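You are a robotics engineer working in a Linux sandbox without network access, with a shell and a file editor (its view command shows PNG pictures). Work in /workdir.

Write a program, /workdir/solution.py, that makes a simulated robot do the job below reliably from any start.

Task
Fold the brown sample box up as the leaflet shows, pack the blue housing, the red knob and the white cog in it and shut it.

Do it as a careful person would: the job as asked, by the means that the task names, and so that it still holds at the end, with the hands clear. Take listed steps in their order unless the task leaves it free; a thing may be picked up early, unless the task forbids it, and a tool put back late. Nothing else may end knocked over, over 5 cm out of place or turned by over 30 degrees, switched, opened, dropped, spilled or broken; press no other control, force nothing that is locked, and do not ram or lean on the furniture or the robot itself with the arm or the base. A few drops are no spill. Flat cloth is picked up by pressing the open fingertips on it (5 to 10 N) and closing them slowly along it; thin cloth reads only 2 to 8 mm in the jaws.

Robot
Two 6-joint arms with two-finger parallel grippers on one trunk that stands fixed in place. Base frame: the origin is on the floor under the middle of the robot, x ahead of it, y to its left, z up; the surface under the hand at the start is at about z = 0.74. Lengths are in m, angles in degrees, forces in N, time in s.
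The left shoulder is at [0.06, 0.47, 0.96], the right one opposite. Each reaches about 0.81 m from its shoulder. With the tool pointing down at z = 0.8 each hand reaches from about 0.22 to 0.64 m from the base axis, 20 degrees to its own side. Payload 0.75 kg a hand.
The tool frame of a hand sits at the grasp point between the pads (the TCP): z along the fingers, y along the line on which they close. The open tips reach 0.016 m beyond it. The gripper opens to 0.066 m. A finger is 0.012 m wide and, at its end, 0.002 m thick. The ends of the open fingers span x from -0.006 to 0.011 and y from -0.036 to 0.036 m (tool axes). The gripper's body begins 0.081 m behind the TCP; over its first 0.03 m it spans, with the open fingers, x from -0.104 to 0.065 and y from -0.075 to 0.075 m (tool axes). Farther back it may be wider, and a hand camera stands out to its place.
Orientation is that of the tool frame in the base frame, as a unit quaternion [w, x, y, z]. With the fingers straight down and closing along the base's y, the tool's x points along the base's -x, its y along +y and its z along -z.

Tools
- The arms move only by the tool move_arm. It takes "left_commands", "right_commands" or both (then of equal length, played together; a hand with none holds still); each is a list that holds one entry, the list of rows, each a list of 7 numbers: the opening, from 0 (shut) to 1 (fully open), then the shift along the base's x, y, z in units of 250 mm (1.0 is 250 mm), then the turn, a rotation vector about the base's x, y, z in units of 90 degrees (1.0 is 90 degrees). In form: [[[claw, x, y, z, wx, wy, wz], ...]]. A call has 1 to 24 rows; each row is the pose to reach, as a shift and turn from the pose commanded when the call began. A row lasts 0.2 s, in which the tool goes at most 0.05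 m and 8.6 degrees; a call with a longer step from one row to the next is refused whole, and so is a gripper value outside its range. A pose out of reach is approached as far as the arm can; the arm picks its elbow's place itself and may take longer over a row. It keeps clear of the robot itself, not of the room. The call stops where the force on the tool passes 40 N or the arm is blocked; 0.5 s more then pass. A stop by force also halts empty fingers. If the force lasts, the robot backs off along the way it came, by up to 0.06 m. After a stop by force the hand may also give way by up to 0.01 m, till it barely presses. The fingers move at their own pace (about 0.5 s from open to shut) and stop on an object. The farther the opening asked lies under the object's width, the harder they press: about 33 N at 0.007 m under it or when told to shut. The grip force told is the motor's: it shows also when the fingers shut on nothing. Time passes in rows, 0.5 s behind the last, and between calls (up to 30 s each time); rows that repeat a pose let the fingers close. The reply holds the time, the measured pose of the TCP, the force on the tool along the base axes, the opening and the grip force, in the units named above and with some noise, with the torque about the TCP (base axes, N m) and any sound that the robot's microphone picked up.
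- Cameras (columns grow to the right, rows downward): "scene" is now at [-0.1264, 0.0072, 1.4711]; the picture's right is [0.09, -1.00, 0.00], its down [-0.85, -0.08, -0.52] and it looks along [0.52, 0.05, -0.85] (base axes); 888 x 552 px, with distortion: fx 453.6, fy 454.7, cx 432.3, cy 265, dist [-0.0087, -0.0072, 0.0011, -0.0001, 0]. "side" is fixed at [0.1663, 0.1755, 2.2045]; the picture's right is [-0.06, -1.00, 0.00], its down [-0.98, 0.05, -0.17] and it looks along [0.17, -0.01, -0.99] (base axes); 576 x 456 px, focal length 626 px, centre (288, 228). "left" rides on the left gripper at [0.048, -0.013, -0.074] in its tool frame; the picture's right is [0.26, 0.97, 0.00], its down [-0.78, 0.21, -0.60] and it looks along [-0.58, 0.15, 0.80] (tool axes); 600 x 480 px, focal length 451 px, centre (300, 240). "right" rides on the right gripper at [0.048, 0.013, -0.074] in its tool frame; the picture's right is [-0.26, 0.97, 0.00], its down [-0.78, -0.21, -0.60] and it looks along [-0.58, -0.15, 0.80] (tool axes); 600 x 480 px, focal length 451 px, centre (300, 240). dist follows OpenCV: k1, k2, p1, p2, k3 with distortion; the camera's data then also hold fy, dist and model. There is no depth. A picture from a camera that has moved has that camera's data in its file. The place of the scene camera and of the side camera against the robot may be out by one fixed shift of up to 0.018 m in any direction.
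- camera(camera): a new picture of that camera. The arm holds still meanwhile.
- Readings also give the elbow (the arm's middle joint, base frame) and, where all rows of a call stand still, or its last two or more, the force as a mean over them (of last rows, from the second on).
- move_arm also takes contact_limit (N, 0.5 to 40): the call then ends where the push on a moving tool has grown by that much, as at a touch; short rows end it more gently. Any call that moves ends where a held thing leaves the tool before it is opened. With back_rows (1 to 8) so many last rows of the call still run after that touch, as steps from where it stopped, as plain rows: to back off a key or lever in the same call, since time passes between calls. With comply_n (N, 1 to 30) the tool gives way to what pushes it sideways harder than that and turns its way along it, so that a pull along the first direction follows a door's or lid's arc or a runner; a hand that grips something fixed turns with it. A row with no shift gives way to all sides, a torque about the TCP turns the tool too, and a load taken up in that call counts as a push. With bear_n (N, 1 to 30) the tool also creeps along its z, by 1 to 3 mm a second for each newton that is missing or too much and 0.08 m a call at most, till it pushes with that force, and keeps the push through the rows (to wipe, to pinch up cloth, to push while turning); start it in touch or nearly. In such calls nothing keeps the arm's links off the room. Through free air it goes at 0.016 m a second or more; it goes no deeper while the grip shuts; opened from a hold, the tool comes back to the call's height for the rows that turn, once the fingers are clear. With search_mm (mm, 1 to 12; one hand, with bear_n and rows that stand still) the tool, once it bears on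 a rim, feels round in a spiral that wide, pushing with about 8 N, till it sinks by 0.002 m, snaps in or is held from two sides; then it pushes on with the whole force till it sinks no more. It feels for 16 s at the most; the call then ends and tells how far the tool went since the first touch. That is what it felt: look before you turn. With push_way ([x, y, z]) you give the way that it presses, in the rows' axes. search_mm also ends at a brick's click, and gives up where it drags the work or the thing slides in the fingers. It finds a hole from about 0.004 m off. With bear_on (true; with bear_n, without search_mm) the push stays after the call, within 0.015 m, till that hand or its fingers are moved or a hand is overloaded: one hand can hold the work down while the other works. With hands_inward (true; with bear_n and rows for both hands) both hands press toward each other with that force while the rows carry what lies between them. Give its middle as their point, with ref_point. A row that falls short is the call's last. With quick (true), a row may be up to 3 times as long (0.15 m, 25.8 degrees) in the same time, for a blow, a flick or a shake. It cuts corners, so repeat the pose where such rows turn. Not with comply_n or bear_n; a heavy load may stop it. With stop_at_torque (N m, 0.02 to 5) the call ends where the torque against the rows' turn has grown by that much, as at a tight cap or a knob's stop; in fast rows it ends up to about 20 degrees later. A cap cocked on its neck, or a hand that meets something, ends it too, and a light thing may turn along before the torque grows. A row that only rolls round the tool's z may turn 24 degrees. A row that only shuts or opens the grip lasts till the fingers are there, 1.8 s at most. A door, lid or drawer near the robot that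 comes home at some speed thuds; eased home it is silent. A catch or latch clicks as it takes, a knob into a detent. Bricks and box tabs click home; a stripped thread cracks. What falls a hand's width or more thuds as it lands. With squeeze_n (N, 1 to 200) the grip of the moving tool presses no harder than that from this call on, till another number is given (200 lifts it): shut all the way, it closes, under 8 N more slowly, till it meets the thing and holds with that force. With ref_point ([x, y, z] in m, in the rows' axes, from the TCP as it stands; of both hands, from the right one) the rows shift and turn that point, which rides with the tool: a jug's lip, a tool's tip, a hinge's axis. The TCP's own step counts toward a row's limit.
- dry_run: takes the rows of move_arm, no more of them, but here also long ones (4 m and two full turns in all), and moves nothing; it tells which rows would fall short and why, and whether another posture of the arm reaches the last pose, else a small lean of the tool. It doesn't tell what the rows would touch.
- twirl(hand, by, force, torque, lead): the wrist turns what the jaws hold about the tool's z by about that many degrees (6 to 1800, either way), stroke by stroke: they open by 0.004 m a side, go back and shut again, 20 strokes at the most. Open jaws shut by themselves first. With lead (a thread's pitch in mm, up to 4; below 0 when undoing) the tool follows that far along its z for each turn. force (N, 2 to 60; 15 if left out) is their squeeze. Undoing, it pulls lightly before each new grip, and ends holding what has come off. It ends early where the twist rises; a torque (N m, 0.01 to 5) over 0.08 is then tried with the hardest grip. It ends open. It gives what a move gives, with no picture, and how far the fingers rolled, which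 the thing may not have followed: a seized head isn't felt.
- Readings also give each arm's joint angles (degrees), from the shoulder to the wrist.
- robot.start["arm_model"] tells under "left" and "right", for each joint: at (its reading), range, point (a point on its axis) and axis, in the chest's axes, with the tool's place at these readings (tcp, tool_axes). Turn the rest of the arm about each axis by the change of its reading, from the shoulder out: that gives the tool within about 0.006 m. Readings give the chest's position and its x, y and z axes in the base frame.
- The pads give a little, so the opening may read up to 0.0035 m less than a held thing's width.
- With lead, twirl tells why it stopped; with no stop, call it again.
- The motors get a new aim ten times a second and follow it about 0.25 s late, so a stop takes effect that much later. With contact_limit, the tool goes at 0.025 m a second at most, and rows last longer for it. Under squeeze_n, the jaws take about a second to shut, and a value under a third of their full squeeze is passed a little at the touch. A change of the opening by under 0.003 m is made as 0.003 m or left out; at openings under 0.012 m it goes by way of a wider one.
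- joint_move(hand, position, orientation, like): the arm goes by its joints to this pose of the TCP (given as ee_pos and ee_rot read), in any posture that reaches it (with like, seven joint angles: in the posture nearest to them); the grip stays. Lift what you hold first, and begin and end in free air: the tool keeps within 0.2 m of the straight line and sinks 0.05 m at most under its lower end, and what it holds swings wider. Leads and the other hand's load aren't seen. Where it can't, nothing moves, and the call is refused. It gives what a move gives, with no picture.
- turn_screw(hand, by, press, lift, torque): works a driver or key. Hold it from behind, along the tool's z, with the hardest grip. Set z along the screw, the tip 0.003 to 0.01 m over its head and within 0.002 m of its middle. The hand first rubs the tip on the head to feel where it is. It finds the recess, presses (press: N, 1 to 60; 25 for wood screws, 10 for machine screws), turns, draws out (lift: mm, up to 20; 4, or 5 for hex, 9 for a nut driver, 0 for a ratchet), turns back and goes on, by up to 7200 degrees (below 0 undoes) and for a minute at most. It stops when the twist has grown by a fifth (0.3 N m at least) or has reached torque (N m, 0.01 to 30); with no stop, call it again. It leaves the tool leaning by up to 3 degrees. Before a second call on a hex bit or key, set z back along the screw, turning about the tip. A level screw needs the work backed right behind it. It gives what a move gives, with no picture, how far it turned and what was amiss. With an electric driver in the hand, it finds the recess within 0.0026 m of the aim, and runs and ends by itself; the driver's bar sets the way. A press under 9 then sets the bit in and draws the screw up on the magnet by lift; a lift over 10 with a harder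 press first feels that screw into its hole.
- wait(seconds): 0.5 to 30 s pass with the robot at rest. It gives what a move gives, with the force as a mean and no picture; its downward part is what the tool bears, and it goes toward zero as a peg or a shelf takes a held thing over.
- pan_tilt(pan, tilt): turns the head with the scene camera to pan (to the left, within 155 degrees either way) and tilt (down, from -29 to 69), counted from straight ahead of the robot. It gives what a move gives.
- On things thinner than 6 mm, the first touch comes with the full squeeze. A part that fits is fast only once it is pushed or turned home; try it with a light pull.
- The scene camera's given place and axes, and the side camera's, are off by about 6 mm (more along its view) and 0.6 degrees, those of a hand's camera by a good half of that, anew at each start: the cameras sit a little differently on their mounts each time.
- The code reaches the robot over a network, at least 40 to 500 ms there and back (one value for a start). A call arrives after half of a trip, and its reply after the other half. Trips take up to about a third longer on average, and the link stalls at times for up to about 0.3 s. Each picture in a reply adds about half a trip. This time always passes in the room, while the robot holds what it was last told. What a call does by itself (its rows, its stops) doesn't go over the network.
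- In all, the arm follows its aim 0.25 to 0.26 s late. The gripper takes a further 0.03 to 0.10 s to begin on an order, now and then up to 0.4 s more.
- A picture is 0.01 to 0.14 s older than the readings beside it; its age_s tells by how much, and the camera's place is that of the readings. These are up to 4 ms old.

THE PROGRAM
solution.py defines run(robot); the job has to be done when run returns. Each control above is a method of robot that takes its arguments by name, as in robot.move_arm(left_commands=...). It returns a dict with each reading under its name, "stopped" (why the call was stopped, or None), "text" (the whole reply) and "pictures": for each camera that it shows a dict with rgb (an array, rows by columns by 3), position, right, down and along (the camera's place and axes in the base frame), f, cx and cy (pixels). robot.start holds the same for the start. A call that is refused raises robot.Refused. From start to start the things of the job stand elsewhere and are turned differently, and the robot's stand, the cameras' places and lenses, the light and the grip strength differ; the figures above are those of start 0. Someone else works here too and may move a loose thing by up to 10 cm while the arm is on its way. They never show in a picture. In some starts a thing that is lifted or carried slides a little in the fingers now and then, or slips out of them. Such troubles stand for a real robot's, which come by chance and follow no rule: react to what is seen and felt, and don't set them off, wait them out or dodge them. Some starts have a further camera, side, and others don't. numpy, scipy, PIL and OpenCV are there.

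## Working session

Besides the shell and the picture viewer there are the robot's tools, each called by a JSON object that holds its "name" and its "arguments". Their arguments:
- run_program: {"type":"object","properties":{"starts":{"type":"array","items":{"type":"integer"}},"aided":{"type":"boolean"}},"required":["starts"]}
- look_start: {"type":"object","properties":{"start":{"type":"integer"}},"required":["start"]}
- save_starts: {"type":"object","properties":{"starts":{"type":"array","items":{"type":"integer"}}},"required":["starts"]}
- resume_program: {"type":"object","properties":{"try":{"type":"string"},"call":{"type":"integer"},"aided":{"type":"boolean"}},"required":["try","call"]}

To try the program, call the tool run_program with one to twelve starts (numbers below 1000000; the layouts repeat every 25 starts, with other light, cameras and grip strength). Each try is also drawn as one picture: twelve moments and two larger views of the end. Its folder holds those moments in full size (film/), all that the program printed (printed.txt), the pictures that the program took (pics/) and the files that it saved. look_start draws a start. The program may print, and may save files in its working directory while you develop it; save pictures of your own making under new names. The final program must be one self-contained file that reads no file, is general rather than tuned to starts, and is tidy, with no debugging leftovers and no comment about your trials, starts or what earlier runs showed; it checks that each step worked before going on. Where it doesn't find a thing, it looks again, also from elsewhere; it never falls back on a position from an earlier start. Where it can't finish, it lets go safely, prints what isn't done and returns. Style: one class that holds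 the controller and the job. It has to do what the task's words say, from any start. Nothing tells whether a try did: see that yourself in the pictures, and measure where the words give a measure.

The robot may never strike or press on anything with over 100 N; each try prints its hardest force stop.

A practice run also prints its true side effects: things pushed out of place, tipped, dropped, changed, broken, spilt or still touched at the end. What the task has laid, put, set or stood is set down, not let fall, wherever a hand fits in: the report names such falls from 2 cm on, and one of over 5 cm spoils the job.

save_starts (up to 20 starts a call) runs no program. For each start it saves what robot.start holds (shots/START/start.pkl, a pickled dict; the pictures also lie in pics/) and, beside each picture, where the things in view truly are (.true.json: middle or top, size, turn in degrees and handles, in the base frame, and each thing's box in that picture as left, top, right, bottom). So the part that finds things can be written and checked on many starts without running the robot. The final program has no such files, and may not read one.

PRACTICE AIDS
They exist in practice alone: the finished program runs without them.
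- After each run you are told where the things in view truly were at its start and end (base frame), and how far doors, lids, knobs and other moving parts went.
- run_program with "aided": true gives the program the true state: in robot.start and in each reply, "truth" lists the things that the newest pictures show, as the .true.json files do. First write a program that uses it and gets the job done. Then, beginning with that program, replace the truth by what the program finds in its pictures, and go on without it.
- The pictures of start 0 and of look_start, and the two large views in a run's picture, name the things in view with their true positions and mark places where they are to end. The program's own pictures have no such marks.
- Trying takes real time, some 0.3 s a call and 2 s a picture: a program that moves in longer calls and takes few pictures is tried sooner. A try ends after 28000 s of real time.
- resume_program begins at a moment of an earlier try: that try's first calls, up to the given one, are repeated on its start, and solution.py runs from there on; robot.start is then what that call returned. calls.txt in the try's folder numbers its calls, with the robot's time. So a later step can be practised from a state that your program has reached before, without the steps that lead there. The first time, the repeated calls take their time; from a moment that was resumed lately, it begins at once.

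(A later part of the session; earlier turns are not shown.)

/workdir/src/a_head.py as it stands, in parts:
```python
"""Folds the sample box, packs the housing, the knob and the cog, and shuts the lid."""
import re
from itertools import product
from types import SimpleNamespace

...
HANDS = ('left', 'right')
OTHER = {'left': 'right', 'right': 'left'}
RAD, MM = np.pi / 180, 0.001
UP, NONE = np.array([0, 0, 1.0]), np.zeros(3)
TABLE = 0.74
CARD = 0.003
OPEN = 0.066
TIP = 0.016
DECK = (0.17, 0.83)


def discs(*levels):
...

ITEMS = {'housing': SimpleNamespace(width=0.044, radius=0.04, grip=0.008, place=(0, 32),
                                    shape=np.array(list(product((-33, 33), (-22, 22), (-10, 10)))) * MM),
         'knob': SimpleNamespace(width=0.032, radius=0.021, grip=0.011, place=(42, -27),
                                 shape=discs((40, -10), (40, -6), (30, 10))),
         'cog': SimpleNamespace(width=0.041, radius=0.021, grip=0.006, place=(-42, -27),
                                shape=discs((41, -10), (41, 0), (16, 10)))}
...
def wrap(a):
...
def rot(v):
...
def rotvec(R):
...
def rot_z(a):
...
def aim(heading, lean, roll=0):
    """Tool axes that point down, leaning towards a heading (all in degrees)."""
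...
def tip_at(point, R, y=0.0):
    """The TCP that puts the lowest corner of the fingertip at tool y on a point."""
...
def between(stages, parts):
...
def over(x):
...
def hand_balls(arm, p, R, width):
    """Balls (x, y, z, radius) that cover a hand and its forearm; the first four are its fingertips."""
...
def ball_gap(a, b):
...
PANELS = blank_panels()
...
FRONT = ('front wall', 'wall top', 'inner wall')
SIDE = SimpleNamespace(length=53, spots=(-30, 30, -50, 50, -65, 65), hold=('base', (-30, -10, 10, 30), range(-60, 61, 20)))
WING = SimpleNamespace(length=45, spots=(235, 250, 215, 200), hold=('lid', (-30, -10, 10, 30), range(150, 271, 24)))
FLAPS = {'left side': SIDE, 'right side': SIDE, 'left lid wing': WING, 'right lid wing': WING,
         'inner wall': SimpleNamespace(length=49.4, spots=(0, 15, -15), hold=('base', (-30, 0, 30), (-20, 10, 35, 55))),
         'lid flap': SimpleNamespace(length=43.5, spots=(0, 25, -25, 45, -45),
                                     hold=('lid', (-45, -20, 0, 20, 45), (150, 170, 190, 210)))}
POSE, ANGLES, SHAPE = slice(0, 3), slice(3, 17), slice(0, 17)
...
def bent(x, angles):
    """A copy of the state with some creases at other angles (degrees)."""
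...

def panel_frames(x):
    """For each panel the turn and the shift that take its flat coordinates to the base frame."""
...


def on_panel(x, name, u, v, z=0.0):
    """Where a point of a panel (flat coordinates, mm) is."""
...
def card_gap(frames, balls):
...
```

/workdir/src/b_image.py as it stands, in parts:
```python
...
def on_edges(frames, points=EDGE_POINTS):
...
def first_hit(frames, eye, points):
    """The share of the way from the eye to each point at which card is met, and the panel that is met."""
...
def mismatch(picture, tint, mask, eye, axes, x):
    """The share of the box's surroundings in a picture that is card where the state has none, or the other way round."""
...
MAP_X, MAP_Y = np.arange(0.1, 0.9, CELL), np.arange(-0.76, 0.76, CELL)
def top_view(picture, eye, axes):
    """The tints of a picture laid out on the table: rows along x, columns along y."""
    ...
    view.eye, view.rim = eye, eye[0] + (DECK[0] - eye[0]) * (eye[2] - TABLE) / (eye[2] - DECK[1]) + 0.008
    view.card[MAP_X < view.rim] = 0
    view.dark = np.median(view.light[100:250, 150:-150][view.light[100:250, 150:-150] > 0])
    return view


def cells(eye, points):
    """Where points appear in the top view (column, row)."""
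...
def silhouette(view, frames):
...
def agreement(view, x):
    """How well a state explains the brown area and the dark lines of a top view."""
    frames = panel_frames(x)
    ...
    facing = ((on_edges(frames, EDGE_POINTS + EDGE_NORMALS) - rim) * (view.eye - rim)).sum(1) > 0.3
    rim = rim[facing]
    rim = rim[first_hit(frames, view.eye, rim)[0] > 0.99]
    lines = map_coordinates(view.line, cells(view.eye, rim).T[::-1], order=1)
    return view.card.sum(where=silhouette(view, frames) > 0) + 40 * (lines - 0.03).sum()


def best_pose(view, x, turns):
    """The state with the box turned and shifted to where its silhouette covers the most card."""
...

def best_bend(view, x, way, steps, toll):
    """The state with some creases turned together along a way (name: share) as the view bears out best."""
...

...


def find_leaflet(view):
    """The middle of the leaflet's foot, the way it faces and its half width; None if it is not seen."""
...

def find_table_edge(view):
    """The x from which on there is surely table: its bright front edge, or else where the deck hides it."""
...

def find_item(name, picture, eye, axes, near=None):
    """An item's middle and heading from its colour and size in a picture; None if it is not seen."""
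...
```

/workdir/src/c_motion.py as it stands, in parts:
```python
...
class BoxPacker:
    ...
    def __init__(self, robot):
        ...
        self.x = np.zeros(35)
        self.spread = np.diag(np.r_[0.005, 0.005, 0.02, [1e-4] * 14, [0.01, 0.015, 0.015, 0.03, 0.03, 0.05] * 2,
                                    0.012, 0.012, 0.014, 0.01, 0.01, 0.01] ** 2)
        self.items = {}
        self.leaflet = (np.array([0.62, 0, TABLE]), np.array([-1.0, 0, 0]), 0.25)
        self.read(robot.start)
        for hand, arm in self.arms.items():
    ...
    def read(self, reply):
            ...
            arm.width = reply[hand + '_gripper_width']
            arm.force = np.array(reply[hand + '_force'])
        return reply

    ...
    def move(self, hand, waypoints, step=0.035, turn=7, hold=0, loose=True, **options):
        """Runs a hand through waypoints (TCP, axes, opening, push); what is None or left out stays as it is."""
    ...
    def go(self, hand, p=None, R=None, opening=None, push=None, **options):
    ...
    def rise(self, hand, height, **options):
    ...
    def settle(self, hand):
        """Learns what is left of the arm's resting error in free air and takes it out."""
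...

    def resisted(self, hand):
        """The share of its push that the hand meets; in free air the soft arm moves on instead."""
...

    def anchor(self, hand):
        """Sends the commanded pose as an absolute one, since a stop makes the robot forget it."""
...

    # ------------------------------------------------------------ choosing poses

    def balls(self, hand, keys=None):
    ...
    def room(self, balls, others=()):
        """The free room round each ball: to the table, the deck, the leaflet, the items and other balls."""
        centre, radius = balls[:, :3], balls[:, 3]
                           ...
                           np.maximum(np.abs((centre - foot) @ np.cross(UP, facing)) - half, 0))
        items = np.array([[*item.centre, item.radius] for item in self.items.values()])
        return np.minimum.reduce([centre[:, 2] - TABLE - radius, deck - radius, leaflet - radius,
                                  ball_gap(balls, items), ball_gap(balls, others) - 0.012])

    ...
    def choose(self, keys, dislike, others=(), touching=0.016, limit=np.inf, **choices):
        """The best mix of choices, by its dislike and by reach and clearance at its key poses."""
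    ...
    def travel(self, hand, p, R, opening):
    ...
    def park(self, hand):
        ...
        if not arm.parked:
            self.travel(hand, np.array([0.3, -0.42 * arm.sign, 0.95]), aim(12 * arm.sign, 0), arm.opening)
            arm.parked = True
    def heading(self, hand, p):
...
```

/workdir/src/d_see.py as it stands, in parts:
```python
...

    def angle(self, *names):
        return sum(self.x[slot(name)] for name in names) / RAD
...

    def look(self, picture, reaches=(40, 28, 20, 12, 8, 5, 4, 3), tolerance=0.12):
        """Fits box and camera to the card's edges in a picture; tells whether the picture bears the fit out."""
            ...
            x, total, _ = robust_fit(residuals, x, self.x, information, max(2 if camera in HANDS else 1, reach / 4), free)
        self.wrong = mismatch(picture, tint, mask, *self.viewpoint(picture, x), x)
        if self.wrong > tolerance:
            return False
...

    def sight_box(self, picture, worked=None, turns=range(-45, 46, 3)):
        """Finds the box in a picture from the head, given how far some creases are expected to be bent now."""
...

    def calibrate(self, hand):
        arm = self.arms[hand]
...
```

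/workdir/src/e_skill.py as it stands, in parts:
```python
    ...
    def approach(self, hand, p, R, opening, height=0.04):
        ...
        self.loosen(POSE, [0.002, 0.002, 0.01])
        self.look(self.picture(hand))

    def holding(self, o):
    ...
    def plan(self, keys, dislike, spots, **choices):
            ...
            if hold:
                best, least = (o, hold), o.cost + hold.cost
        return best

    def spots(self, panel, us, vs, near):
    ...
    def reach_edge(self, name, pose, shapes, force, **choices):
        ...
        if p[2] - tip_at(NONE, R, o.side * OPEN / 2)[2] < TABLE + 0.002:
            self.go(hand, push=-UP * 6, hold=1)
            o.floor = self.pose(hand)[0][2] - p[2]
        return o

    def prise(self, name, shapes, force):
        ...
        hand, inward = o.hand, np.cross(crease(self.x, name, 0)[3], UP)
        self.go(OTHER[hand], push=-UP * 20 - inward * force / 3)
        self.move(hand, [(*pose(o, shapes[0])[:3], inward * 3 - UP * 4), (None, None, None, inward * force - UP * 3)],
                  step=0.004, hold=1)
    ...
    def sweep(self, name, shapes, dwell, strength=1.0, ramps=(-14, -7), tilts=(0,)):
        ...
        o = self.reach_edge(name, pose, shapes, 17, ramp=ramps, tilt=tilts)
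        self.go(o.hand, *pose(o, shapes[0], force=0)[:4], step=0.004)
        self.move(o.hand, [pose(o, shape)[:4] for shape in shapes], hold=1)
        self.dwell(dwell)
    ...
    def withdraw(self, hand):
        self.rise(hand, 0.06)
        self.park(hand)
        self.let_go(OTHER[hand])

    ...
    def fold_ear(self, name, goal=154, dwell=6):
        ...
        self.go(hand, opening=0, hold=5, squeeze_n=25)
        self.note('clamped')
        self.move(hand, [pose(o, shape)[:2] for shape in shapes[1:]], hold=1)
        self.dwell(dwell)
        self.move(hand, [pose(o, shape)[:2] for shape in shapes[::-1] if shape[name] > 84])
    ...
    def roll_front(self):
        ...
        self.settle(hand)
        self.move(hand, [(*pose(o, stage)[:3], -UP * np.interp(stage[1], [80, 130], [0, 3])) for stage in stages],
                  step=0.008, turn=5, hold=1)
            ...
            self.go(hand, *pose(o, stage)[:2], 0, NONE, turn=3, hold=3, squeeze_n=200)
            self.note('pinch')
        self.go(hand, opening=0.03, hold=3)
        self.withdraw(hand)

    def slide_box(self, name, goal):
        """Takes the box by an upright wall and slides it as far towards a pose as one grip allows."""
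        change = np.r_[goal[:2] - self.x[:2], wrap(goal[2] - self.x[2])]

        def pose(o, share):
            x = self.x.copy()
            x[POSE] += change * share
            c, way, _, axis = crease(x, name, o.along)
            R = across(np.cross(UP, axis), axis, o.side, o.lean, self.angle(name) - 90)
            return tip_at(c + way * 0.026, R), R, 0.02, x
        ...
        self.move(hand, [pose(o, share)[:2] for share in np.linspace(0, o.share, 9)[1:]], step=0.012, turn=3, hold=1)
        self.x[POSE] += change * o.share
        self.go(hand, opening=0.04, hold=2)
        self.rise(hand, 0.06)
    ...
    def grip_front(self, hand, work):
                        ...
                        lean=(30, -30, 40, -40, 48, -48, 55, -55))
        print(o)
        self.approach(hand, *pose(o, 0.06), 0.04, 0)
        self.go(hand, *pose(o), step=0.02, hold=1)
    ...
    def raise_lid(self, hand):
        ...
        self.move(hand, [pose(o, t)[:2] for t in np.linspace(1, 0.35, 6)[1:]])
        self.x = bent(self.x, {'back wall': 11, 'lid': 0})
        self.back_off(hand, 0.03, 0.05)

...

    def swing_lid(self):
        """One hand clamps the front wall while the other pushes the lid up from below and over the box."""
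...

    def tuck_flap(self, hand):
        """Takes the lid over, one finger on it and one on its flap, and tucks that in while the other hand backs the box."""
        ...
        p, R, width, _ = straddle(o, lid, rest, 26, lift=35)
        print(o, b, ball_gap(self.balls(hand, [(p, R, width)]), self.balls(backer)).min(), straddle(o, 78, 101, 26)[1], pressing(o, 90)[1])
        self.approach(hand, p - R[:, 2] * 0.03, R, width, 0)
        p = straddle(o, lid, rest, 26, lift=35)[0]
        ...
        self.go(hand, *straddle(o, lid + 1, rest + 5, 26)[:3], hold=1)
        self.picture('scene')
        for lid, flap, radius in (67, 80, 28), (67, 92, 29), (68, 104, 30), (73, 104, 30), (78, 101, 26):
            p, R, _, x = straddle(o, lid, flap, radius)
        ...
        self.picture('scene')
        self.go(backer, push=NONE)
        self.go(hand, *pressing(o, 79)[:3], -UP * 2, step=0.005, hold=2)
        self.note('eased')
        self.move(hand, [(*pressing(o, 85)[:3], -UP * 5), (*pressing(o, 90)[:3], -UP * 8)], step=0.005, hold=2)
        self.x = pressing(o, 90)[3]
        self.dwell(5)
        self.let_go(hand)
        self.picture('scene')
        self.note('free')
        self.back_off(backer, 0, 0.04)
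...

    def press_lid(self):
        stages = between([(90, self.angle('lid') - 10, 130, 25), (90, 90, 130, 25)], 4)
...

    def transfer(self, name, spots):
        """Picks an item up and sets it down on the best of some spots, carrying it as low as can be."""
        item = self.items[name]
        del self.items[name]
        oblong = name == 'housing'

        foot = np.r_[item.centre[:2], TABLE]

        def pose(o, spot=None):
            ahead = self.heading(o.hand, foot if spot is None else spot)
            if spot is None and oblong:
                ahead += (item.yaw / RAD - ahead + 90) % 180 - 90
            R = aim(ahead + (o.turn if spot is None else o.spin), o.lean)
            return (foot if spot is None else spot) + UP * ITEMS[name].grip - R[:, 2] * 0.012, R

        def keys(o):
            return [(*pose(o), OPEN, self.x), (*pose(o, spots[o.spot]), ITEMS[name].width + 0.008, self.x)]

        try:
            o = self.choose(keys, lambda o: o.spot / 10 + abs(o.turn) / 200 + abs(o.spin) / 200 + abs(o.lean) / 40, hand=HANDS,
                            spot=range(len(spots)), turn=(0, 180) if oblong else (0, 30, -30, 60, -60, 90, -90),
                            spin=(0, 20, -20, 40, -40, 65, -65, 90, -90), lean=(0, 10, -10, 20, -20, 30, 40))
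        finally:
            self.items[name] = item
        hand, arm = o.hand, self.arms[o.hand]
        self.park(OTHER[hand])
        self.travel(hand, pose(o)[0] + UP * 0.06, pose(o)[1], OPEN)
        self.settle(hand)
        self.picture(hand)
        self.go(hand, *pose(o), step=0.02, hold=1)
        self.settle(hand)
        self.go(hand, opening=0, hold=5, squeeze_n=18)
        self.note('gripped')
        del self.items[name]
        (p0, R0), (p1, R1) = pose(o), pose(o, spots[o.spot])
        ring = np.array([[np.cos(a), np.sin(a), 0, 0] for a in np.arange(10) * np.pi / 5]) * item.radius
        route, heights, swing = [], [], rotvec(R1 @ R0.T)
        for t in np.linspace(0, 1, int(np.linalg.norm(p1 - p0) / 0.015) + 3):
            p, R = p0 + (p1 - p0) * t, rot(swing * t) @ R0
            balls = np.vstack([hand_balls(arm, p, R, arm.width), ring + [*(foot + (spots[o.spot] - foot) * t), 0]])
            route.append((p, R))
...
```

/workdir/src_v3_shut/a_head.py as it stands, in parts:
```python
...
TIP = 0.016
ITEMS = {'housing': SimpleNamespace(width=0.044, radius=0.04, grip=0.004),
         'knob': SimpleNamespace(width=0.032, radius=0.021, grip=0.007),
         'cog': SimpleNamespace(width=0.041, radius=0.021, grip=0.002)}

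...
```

View /workdir/v/m.png

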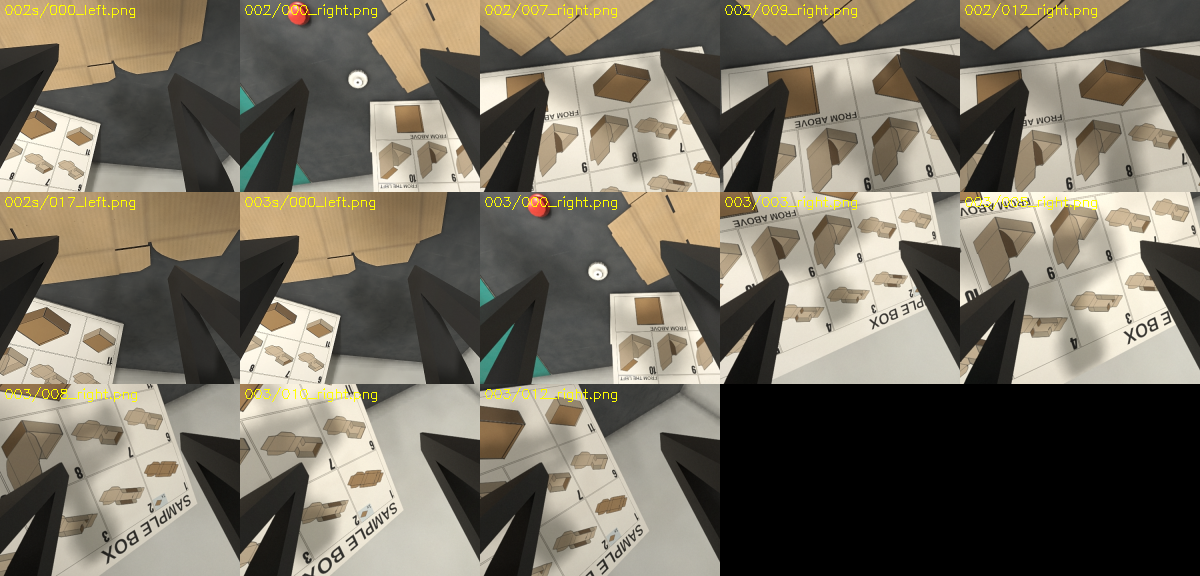

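```bash
cd /workdir && python3 - <<'E'
import re
def sub(path,pairs):
    s=open(path).read()
    for a,b in pairs:
        assert a in s,(path,a[:60])
        s=s.replace(a,b)
    open(path,'w').write(s)
def cut(path,start,end,new):
    s=open(path).read(); i=s.index(start); j=s.index(end,i) if end else len(s)
    open(path,'w').write(s[:i]+new+s[j:])

# ---- pictures
sub('src/b_image.py',[
("""    view.card[MAP_X < view.rim] = 0
""","""    view.card[MAP_X < view.rim] = 0
    view.line = (view.line - 0.022) * cv2.erode((view.card > -0.5).astype(np.uint8), np.ones((7, 7)))
"""),
("""    rim = rim[facing]
    rim = rim[first_hit(frames, view.eye, rim)[0] > 0.99]
    lines = map_coordinates(view.line, cells(view.eye, rim).T[::-1], order=1)
    return view.card.sum(where=silhouette(view, frames) > 0) + 40 * (lines - 0.03).sum()
""","""    rim = rim[facing & (rim[:, 2] > TABLE + 0.008)]
    rim = rim[first_hit(frames, view.eye, rim)[0] > 0.99]
    lines = map_coordinates(view.line, cells(view.eye, rim).T[::-1], order=1)
    return view.card[silhouette(view, frames) > 0].sum() + 100 * lines.sum()
"""),
("brown area and the dark lines","brown area and the dashed lines"),
])
cut('src/b_image.py','def best_bend','def find_leaflet','''def best_bend(view, x, spans):
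    """The state with some creases at the angles that the view bears out best, from their (lowest, likely, highest)."""
    step = 3 * len(spans)
    ranges = [np.r_[np.arange(likely, low - 1, -step), np.arange(likely + step, high + 1, step)]
              for low, likely, high in spans.values()]

    def score(angles):
        surprise = sum(min(abs(angle - span[1]), 30) for angle, span in zip(angles, spans.values()))
        return agreement(view, bent(x, dict(zip(spans, angles)))) - surprise

    return bent(x, dict(zip(spans, max(product(*ranges), key=score))))


''')
cut('src/b_image.py','def find_table_edge','def find_item','''def find_table(view):
    """Where there is surely free table: from its bright front edge or the deck's rim on, and between the mats."""
    rows = (MAP_X > view.rim - 0.01) & (MAP_X < 0.32)
    bright = np.percentile(view.light[rows, 180:-180], 60, axis=1) > 1.2 * view.dark
    mats = MAP_Y[view.mat[(MAP_X > 0.28) & (MAP_X < 0.7)].mean(0) > 0.3]
    return SimpleNamespace(front=MAP_X[rows][bright].max() + 0.002 if bright.any() else view.rim - 0.015,
                           right=mats[mats < -0.3].max(initial=-0.6), left=mats[mats > 0.3].min(initial=0.6))


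''')

# ---- motion
sub('src/c_motion.py',[
("""        self.spread = np.diag(np.r_[0.005, 0.005, 0.02, [1e-4] * 14,""","""        self.x[0] = 0.4
        self.spread = np.diag(np.r_[[1e-4] * 17,"""),
("""        self.items = {}
        self.leaflet = (np.array([0.62, 0, TABLE]), np.array([-1.0, 0, 0]), 0.25)
""","""        self.items, self.expected, self.prised, self.held = {}, {}, dict.fromkeys(FLAPS, 0), None
        self.leaflet = np.array([0.55, 0, TABLE]), np.array([-1.0, 0, 0]), 0.6
        self.table = SimpleNamespace(front=0.26, right=-0.6, left=0.6)
        self.clicked = False
"""),
("""            arm.force = np.array(reply[hand + '_force'])
""","""            arm.force = np.array(reply[hand + '_force'])  # dev
        self.clicked |= bool(re.search(r'heard:.*click', reply.get('text', '')))
"""),
("""        items = np.array([[*item.centre, item.radius] for item in self.items.values()])
        return np.minimum.reduce([centre[:, 2] - TABLE - radius, deck - radius, leaflet - radius,
""","""        aside = np.minimum(centre[:, 1] - self.table.right, self.table.left - centre[:, 1]) + 0.04
        aside = np.hypot(np.maximum(aside, 0), np.maximum(centre[:, 2] - 0.95, 0))
        items = np.array([[*item.centre, item.radius] for item in self.items.values()])
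        return np.minimum.reduce([centre[:, 2] - TABLE - radius, deck - radius, leaflet - radius, aside - radius,
"""),
("to the table, the deck, the leaflet, the items and other balls","to the table, the deck, the leaflet, what stands aside, items and other balls"),
("np.array([0.3, -0.42 * arm.sign, 0.95]), aim(12 * arm.sign, 0)","np.array([0.31, -0.45 * arm.sign, 0.99]), aim(5 * arm.sign, 0)"),
("""    # ------------------------------------------------------------ choosing poses
""",'''    def feel_floor(self, hand):
        """Presses lightly down and tells how much higher than thought the hand comes to rest."""
        self.go(hand, push=-UP * 6, hold=1)
        return self.pose(hand)[0][2] - self.arms[hand].p[2]

    # ------------------------------------------------------------ choosing poses
'''),
])
cut('src/c_motion.py','    def resisted','    def anchor','')

# ---- seeing
sub('src/d_see.py',[
("""    def angle(self""",'''    def assume(self, angles, doubt):
        """Takes some creases to be at given angles, within a doubt (all in degrees)."""
        self.x = bent(self.x, angles)
        for k in map(slot, angles):
            self.spread[k] = self.spread[:, k] = 0
            self.spread[k, k] = (doubt * RAD) ** 2

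    def angle(self'''),
("self.wrong = mismatch(picture, tint, mask, *self.viewpoint(picture, x), x)\n        if self.wrong > tolerance:",
 "self.wrong = mismatch(picture, tint, mask, *self.viewpoint(picture, x), x)  # dev\n        if mismatch(picture, tint, mask, *self.viewpoint(picture, x), x) > tolerance:"),
("tolerance=0.12","tolerance=0.2"),
])
cut('src/d_see.py','    def sight_box','    def calibrate','''    def sight_box(self, picture, turns):
        """Finds the box in a picture, and how far the creases that were worked on are bent now."""
        view, before = top_view(picture, *self.viewpoint(picture)), (self.x.copy(), self.spread.copy())
        shapes = [self.x, bent(self.x, {name: span[1] for name, span in self.expected.items()})]
        self.x = max(shapes + [best_pose(view, x, turns) for x in shapes], key=lambda x: agreement(view, x)).copy()
        for reaches in (8, 6, 4, 3), (3, 2, 2, 1.5):
            self.spread = before[1].copy()
            self.loosen(POSE, [0.01, 0.01, 0.05])
            self.assume({name: self.angle(name) for name in self.expected}, 5)
            found = self.look(picture, reaches)
            if reaches[0] > 3:
                self.x = best_bend(view, self.x, self.expected)
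        if not found:
            self.x, self.spread = before
        return found

    def sight_item(self, name, picture):
        known = self.items.get(name)
        item = find_item(name, picture, *self.viewpoint(picture), known and known.centre)
        if item:
            self.items[name] = item
        return item

    def views(self):
        """Pictures of the table: from the head with the arms out of the way, then from the hands."""
        for hand in HANDS:
            self.park(hand)
        yield self.picture('scene')
        for hand, arm in self.arms.items():
            for x, y in (0.24, 0.15), (0.36, 0.3), (0.24, 0.36):
                p = np.array([x, -y * arm.sign, 1.02])
                self.travel(hand, p, aim(self.heading(hand, p), 0), OPEN)
                yield self.picture(hand)
            self.park(hand)
        yield self.picture('scene')

    def survey(self, turns=range(-45, 46, 3)):
        """Finds the box anew, and those items that are in view."""
        for picture in self.views():
            if self.sight_box(picture, turns) or self.sight_box(picture, range(0, 360, 3)):
                self.expected = {}
                for name in ITEMS:
                    self.sight_item(name, picture)
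                self.note('survey')
                return picture
        raise RuntimeError('the box is not to be found')

    def search(self, name):
        if not any(self.sight_item(name, picture) for picture in self.views()):
            raise RuntimeError(f'the {name} is not to be found')

    def map_table(self, picture):
        view = top_view(picture, *self.viewpoint(picture))
        self.table, self.leaflet = find_table(view), find_leaflet(view) or self.leaflet

''')

# ---- skills
sub('src/e_skill.py',[
("""        self.look(self.picture(hand))
""","""        if not self.look(self.picture(hand)):
            raise RuntimeError('the box is not as it was seen')
"""),
("""            self.go(hand, push=-UP * 6, hold=1)
            o.floor = self.pose(hand)[0][2] - p[2]
""","""            o.floor = self.feel_floor(hand)
"""),
("""                best, least = (o, hold), o.cost + hold.cost
        return best
""","""                best, least = (o, hold), o.cost + hold.cost
        return best
"""),
("""        self.go(OTHER[hand], push=-UP * 20 - inward * force / 3)
""","""        self.expected = {crease: (0, angle * 0.4, angle + 6) for crease, angle in shapes[-1].items()}
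        self.prised[name] += 1
        self.go(OTHER[hand], push=-UP * 20 - inward * force / 3)
"""),
("""        self.go(o.hand, *pose(o, shapes[0], force=0)[:4], step=0.004)
""","""        self.expected = {crease: (0, max(set_angle(angle), self.angle(crease)), max(angle * 0.8, 45))
                         for crease, angle in shapes[-1].items()}
        if FLAPS[name] is SIDE:
            self.expected.update({ear: (-13, -13, -13) for ear in EARS if PANELS[ear][0] == name and self.angle(ear) < 5})
        self.go(o.hand, *pose(o, shapes[0], force=0)[:4], step=0.004)
"""),
("""        self.note('clamped')
""","""        self.note('clamped')
        self.expected = {name: (-20, 85, 100)}
"""),
("""        self.move(hand, [(*pose(o, stage)[:3], -UP * np.interp(stage[1]""","""        self.expected, self.clicked = dict(zip(FRONT, ((40, 80, 90), (0, 56, 90), (0, 35, 100)))), False
        self.move(hand, [(*pose(o, stage)[:3], -UP * np.interp(stage[1]"""),
("""            self.note('pinch')
""","""            self.note('pinch')
            if self.clicked and stage[1] == 180:
                self.expected = {}
                self.assume(LOCKED, 0.01)
                break
"""),
("""            x[POSE] += change * share
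            c, way, _, axis = crease(x, name, o.along)
""","""            x[POSE] = self.on_way(goal, share)
            c, way, _, axis = crease(x, name, o.along)
"""),
("""        change = np.r_[goal[:2] - self.x[:2], wrap(goal[2] - self.x[2])]

""",""),
("        self.x[POSE] += change * o.share\n","        self.x[POSE] = self.on_way(goal, o.share)\n"),
("""        self.rise(hand, 0.06)
        return hand
""","""        self.rise(hand, 0.06)
"""),
("    def slide_box(self",'''    def on_way(self, goal, share):
        """The box's pose part way to a goal, kept off the leaflet."""
        x, (foot, facing, half) = self.x.copy(), self.leaflet
        x[POSE] += np.r_[goal[:2] - x[:2], wrap(goal[2] - x[2])] * share
        rim = on_edges(panel_frames(x)) - foot
        gap = (rim @ facing)[np.abs(rim @ np.cross(UP, facing)) < half].min(initial=1)
        return x[POSE] + facing * max(0.012 - gap, 0) * min(share * 5, 1)

    def slide_box(self'''),
("        print(o)\n",""),
("        self.x = bent(self.x, {'back wall': 11, 'lid': 0})\n","        self.assume({'back wall': 11, 'lid': 0}, 3)\n"),
])
cut('src/e_skill.py','    def swing_lid','    def tuck_flap','''    def swing_lid(self, shut):
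        """One hand clamps the front wall while the other pushes the lid up from behind: upright, or on over the box."""
        wall, lid = self.angle('back wall'), self.angle('lid')
        start = (wall - 3, lid - 5, 130, 55) if wall + lid > 14 else (9, -4, 135, 55)
        route = [(40, 14, 135, 55), (70, 18, 130, 55), (90, 22, 125, 50)] + [(90, 46, 122, 45)] * shut
        rising = between([start] + [(a, max(b, lid + 4), *rest) for a, b, *rest in route if a > wall + 5], 3)
        closing = between([rising[-1], (90, 66, 112, 40)], 3) if shut else rising[:len(rising) // 2 - 1:-1]
        o = self.choose(lambda o: [self.on_lid(o, stage) for stage in (rising + closing)[::3]],
                        lambda o: abs(o.turn) / 40 + abs(o.roll) / 200, hand=HANDS, turn=(0, 15, -15, 30, -30),
                        roll=(0, 45, -45, 90, -90))
        hand = o.hand
        self.park(hand)
        self.grip_front(OTHER[hand], [self.on_lid(o, stage) for stage in rising[::3]])
        self.expected = {'back wall': (0, 50, 90), 'lid': (0, 40 if shut else 6, 90)}
        if wall + lid <= 14:
            self.raise_lid(hand)
        p, R = self.on_lid(o, rising[0])[:2]
        self.approach(hand, p + rot_z(self.x[2]) @ [0, 0.05, 0], R, 0, 0)
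        self.go(hand, *self.on_lid(o, rising[0])[:2], step=0.02, hold=1)
        self.move(hand, [self.on_lid(o, stage)[:2] for stage in rising[1:]], step=0.02, hold=1)
        self.note('lid')
        if shut:
            self.x = self.on_lid(o, rising[-1])[3]
            self.back_off(OTHER[hand], 0.022, 0.08)
            self.move(hand, [self.on_lid(o, stage)[:2] for stage in closing[1:]], step=0.012, hold=1)
            self.x = self.on_lid(o, closing[-1])[3]
            self.tuck_flap(OTHER[hand])
        else:
            self.dwell(5)
            self.move(hand, [self.on_lid(o, stage)[:2] for stage in rising[:0:-1] if stage[0] > 35], step=0.02)
            self.x = bent(self.x, {'back wall': 50, 'lid': 6})
            self.back_off(hand, 0, 0.04)
            self.back_off(OTHER[hand], 0.022, 0.08)

''')
sub('src/e_skill.py',[
("closing = between([rising[-1], (90, 66, 112, 40)], 3) if shut else rising[:len(rising) // 2 - 1:-1]","closing = between([rising[-1], (90, 66, 112, 40)], 3) if shut else []"),
("        print(o, b, ball_gap(self.balls(hand, [(p, R, width)]), self.balls(backer)).min(), straddle(o, 78, 101, 26)[1], pressing(o, 90)[1])\n",""),
("""        self.picture('scene')
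        for lid, flap, radius in (67, 80, 28), (67, 92, 29), (68, 104, 30), (73, 104, 30), (78, 101, 26):""",
"""        for lid, flap, radius in (67, 80, 28), (67, 94, 29), (68, 109, 30), (73, 108, 30), (78, 103, 26):"""),
("""        self.picture('scene')
        self.go(backer, push=NONE)""","""        self.go(backer, push=NONE)"""),
("(*pressing(o, 85)[:3], -UP * 5), (*pressing(o, 90)[:3], -UP * 8)","(*pressing(o, 85)[:3], -UP * 4), (*pressing(o, 90)[:3], -UP * 5)"),
("""        self.x = pressing(o, 90)[3]
        self.dwell(5)
        self.let_go(hand)
        self.picture('scene')
""","""        self.x = bent(pressing(o, 90)[3], {'lid flap': 80})
        self.expected = {'back wall': (30, 90, 90), 'lid': (18, 90, 96)}
        self.dwell(5)
        self.let_go(hand)
"""),
])
cut('src/e_skill.py','    def press_lid',None,'''    def transfer(self, name, spots):
        """Picks an item up and sets it down on the best of some spots, carrying it as low as can be."""
        item, oblong = self.items.pop(name), name == 'housing'

        def pose(o, spot=None, height=ITEMS[name].grip):
            point = np.r_[item.centre[:2], self.floor(item.centre)] if spot is None else spot
            ahead = self.heading(o.hand, point)
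            if spot is None and oblong:
                ahead += (item.yaw / RAD - ahead + 90) % 180 - 90
            R = aim(ahead + (o.turn if spot is None else o.spin), o.lean)
            p = point - R[:, 2] * 0.012
            p[2] = tip_at(point + UP * height, R)[2]
            return p, R

        o = self.choose(lambda o: [(*pose(o), OPEN, self.x), (*pose(o, spots[o.spot]), ITEMS[name].width + 0.01, self.x)],
                        lambda o: o.spot / 10 + abs(o.turn) / 200 + abs(o.spin) / 200 + abs(o.lean) / 40, hand=HANDS,
                        spot=range(len(spots)), turn=(0, 180) if oblong else (0, 30, -30, 60, -60, 90, -90),
                        spin=(0, 20, -20, 40, -40, 65, -65, 90, -90), lean=(0, 10, -10, 20, -20, 30, 40))
        hand, arm, planned = o.hand, self.arms[o.hand], item
        self.items[name], (p, R) = item, pose(o)
        self.park(OTHER[hand])
        self.travel(hand, p + R @ [0.025, 0, -0.065], R, OPEN)
        self.settle(hand)
        item = self.sight_item(name, self.picture(hand))
        if not item or np.linalg.norm(item.centre - planned.centre) > 0.03:
            raise RuntimeError(f'the {name} is not where it was seen')
        p, R = min((pose(SimpleNamespace(**{**vars(o), 'turn': o.turn + turn}), None, 0) for turn in (0, 180)),
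                   key=lambda grasp: np.linalg.norm(rotvec(grasp[1] @ R.T)))
        self.go(hand, p - R[:, 2] * 0.035, R, step=0.02, hold=1)
        self.settle(hand)
        self.go(hand, p, step=0.012)
        floor = self.feel_floor(hand)
        self.note(f'floor {floor * 1e3:.0f}')
        if floor > 0.009:
            raise RuntimeError(f'a finger came down on the {name}')
        self.go(hand, p + UP * (floor + ITEMS[name].grip), push=NONE, hold=1)
        self.go(hand, opening=0, hold=5, squeeze_n=20)
        self.note('gripped')
        if arm.width < 0.01:
            raise RuntimeError(f'the {name} was not caught')
        self.held = hand
        del self.items[name]
        self.carry(hand, item, spots[o.spot], *pose(o, spots[o.spot]))
        item.centre = spots[o.spot] + UP * 0.01
        self.items[name] = item
        self.set_down(hand)

    def carry(self, hand, item, spot, p1, R1):
        arm, start = self.arms[hand], np.r_[item.centre[:2], self.floor(item.centre)]
        ring = np.array([[np.cos(a), np.sin(a), 0, 0] for a in np.arange(10) * np.pi / 5] + [[0] * 4]) * item.radius
        route, heights, swing = [], [], rotvec(R1 @ arm.R.T)
        for t in np.linspace(0, 1, int(np.linalg.norm(p1 - arm.p) / 0.015) + 3):
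            p, R = arm.p + (p1 - arm.p) * t, rot(swing * t) @ arm.R
            balls = np.vstack([hand_balls(arm, p, R, arm.width), ring + [*(start + (spot - start) * t), 0]])
            route.append((p, R))
            tight = [h for h in np.arange(0.008, 0.26, 0.006) if card_gap(panel_frames(self.x), balls + [0, 0, h, 0]).min() < 0.01]
            free = [h for h in np.arange(0.014, 0.12, 0.006) if self.room(balls + [0, 0, h, 0]).min() > 0.008]
            heights.append(max(max(tight, default=0) + 0.006, min(free, default=0.06)))
        heights = [max(heights[max(0, i - 1):i + 2]) for i in range(len(heights))]
        self.move(hand, [(p + UP * h, R) for (p, R), h in zip(route, heights)], step=0.025, hold=1, loose=False)
        self.settle(hand)
        self.go(hand, p1, step=0.012, hold=1, loose=False)
        if arm.width < 0.01:
            raise RuntimeError('the item slipped from the fingers')

    def set_down(self, hand):
        self.feel_floor(hand)
        self.note('set down')
        self.go(hand, opening=min(OPEN, self.arms[hand].width + 0.01), push=NONE, hold=2)
        self.held = None
        self.rise(hand, 0.07, step=0.025)

    def floor(self, point):
        """The height of what lies under a point: the table, or the box's bottom."""
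        return TABLE + CARD * (card_gap(panel_frames(self.x), np.array([[*point[:2], TABLE, 0]]))[0] < MM)
''')
sub('src/a_head.py',[
("grip=0.008","grip=0.004"),("grip=0.011","grip=0.007"),("grip=0.006","grip=0.002"),
("SIDE = SimpleNamespace(","""SIDES, WINGS = ('left side', 'right side'), ('left lid wing', 'right lid wing')
EARS = ('left front ear', 'right front ear', 'left back ear', 'right back ear')
LOCKED = dict(zip(FRONT + SIDES + EARS[:2], (90, 82, 98, 89.5, 89.5, 90, 90)))
SIDE = SimpleNamespace("""),
("def panel_frames(x):",'''def set_angle(peak):
    """The angle to which a crease springs back from a fold (degrees)."""
    return max(0.65 * (min(peak, 150) - 12), 0)


def panel_frames(x):'''),
])
E
cat > src/f_job.py <<'E'

    # ------------------------------------------------------------ the job

    def station(self, x, y, margin):
        """A pose for the box square to the robot: near x, y, but a margin behind the table's edge and off the leaflet."""
        foot, facing, half = self.leaflet
        way = 1 if np.cos(self.x[2]) > 0 else -1
        low, high = self.table.front + margin, foot[0] - abs(facing[1]) * half - 0.165
        return np.array([np.clip(x, low, high) if low < high else (low + high) / 2, y * way, np.pi / 2 * (1 - way)])

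    def make_room(self, goal):
        """Moves the items that lie in the box's way to a goal to places that the box never comes near."""
        def gap(poses, centre, radius):
            balls = np.array([[*point[:2], TABLE, radius] for point in centre])
            return np.min([card_gap(panel_frames(np.r_[pose, self.x[ANGLES]]), balls) for pose in poses], axis=0)

        way = [self.on_way(goal, share) for share in np.linspace(0, 1, 9)]
        later = way + [self.station(*station) for station in STATIONS.values()]
        for name in ITEMS:
            if name not in self.items:
                self.search(name)
            item = self.items[name]
            if self.packed(name) or gap(way, [item.centre], item.radius)[0] > 0.025:
                continue
            spots = np.array(list(product(np.arange(self.table.front + 0.06, 0.6, 0.03),
                                          np.arange(self.table.right + 0.05, self.table.left - 0.05, 0.03), [TABLE])))
            others = np.array([[*other.centre, other.radius] for other in self.items.values() if other is not item])
            balls = np.c_[spots + UP * 0.05, np.full(len(spots), item.radius)]
            spare = np.minimum.reduce([gap(later, spots, item.radius), ball_gap(balls, others) - 0.025, self.room(balls) + 0.03])
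            effort = np.linalg.norm(spots - item.centre, axis=1) + np.abs(spots[:, 0] - 0.4) + over((0.045 - spare) * 40)
            self.transfer(name, spots[np.argsort(effort)[:6]])
            self.survey()

    def bring(self, station):
        """Slides the box to where the arms can do the next step."""
        for _ in range(5):
            walls = [name for name in SIDES if self.angle(name) > 60]
            goal = self.station(*STATIONS[station]) if walls else self.x[POSE]
            self.make_room(goal)
            if np.linalg.norm(goal[:2] - self.x[:2]) < 0.015 and abs(wrap(goal[2] - self.x[2])) < 6 * RAD:
                return
            self.slide_box(min(walls, key=lambda name: crease(self.x, name, 0)[0][0]), goal)
            self.survey()

    def raised(self, name):
        """Whether a flap's edge is far enough off the table for a finger to get a hold on it."""
        c, way, _, _ = crease(self.x, name, 0)
        return c[2] + way[2] * FLAPS[name].length * MM > TABLE + CARD / 2 + 0.004

    def lift(self, name, creases, angles, force):
        if not self.raised(name):
            self.prise(name, self.path(creases, angles), force * min(1 + 0.15 * self.prised[name], 1.4))
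            self.survey()
        return self.raised(name)

    def fold_flap(self, name, goal, dwell, **options):
        if self.lift(name, [name], [29], 18):
            self.sweep(name, self.path([name], [goal]), dwell, **options)

    def fold_front(self):
        if self.angle('front wall') > 38:
            self.roll_front()
        elif self.lift('inner wall', FRONT, (10, 7, 22), 14):
            self.raise_front()

    def pack(self, name):
        self.search(name)
        if not self.packed(name):
            u, v = ITEMS[name].place
            self.transfer(name, [on_panel(self.x, 'base', u, v, 1.5)])

    def packed(self, name):
        item = self.items.get(name)
        if item is None or self.angle(*FRONT) < 250:
            return False
        u, v, _ = (item.centre - on_panel(self.x, 'base', 0, 0)) @ rot_z(self.x[2])
        return abs(u) < 0.08 and abs(v) < 0.07

    def steps(self):
        """The steps of the job: what each does, where, how it is done and how it is known to be done."""
        def bent_to(name, angle):
            return lambda: self.angle(name) > angle

        far, near = sorted(SIDES, key=lambda name: -crease(self.x, name, 0)[0][0])
        steps = [(f'fold the {name}', 'side', partial(self.fold_flap, name, 153, 6), bent_to(name, 80)) for name in (far, near)]
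        steps += [(f'fold the {name}', 'front', partial(self.fold_ear, name), bent_to(name, 72)) for name in EARS]
        steps += [('lock the front wall', 'front', self.fold_front, lambda: self.angle(*FRONT) > 250)]
        steps += [(f'fold the {name}', 'wings', partial(self.fold_flap, name, 155, 6), bent_to(name, 82)) for name in WINGS]
        steps += [('fold the lid flap', 'wings', partial(self.fold_flap, 'lid flap', 100, 4, tilts=(-15, 0, -25)),
                   bent_to('lid flap', 36)),
                  ('raise the back wall', 'lid', partial(self.swing_lid, False), bent_to('back wall', 30))]
        steps += [(f'pack the {name}', 'lid', partial(self.pack, name), partial(self.packed, name)) for name in ITEMS]
        return steps + [('shut the lid', 'lid', partial(self.swing_lid, True), lambda: self.angle('back wall', 'lid') > 168)]

    def prepare(self):
        self.read(self.robot.pan_tilt(pan=0, tilt=55))
        self.map_table(self.survey(range(0, 360, 3)))
        for hand in HANDS:
            self.calibrate(hand)
            self.park(hand)
        self.map_table(self.survey())

    def recover(self):
        """Sets down what is held, lets go of the box and takes the hands away."""
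        for hand, arm in self.arms.items():
            if self.held == hand and arm.width > 0.01:
                self.go(hand, tip_at(np.r_[arm.p[:2], TABLE + 0.01], arm.R), opening=0, contact_limit=8)
                self.set_down(hand)
            elif not arm.parked:
                self.go(hand, opening=max(arm.opening, min(arm.width + 0.015, OPEN)), push=NONE, hold=2)
                self.go(hand, arm.p - arm.R[:, 2] * 0.03 + UP * 0.03, step=0.015)
        self.held = None

    def achieve(self, station, work, done):
        for _ in range(6):
            if done():
                break
            try:
                self.bring(station)
                work()
            except (RuntimeError, self.robot.Refused) as trouble:
                print(f'Trying again: {trouble}.')
                self.recover()
            self.survey()
        return done()
E
python3 - <<'E'
s=open('/workdir/src/a_head.py').read()
s=s.replace("import re\nfrom itertools","import re\nfrom functools import partial\nfrom itertools")
s=s.replace("DECK = (0.17, 0.83)\n","DECK = (0.17, 0.83)\nSTATIONS = {'side': (0.39, -0.08, 0.165), 'front': (0.365, 0, 0.11), 'wings': (0.39, -0.14, 0.148), 'lid': (0.38, -0.03, 0.11)}\n")
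open('/workdir/src/a_head.py','w').write(s)
E
cat dev/st2.py
```

```text
import sys
sys.argv=[sys.argv[0],'4']+sys.argv[1:]
src=open('dev/fake.py').read().rsplit('run(Fake',1)[0]; exec(src)
j=Dev(Fake(4)); j.truth(); j.items={}
x0=bent(j.x,{n:95 for n in NAMES[1:] if n!='lid' and n!='back wall'}); x0=bent(x0,{n:90 for n in NAMES[1:] if 'lid' not in n and n!='back wall'})
for x,y in eval(sys.argv[2]):
    print('station',x,y); j.x=x0.copy(); j.x[:3]=x,y,0; j.shut_lid()
```

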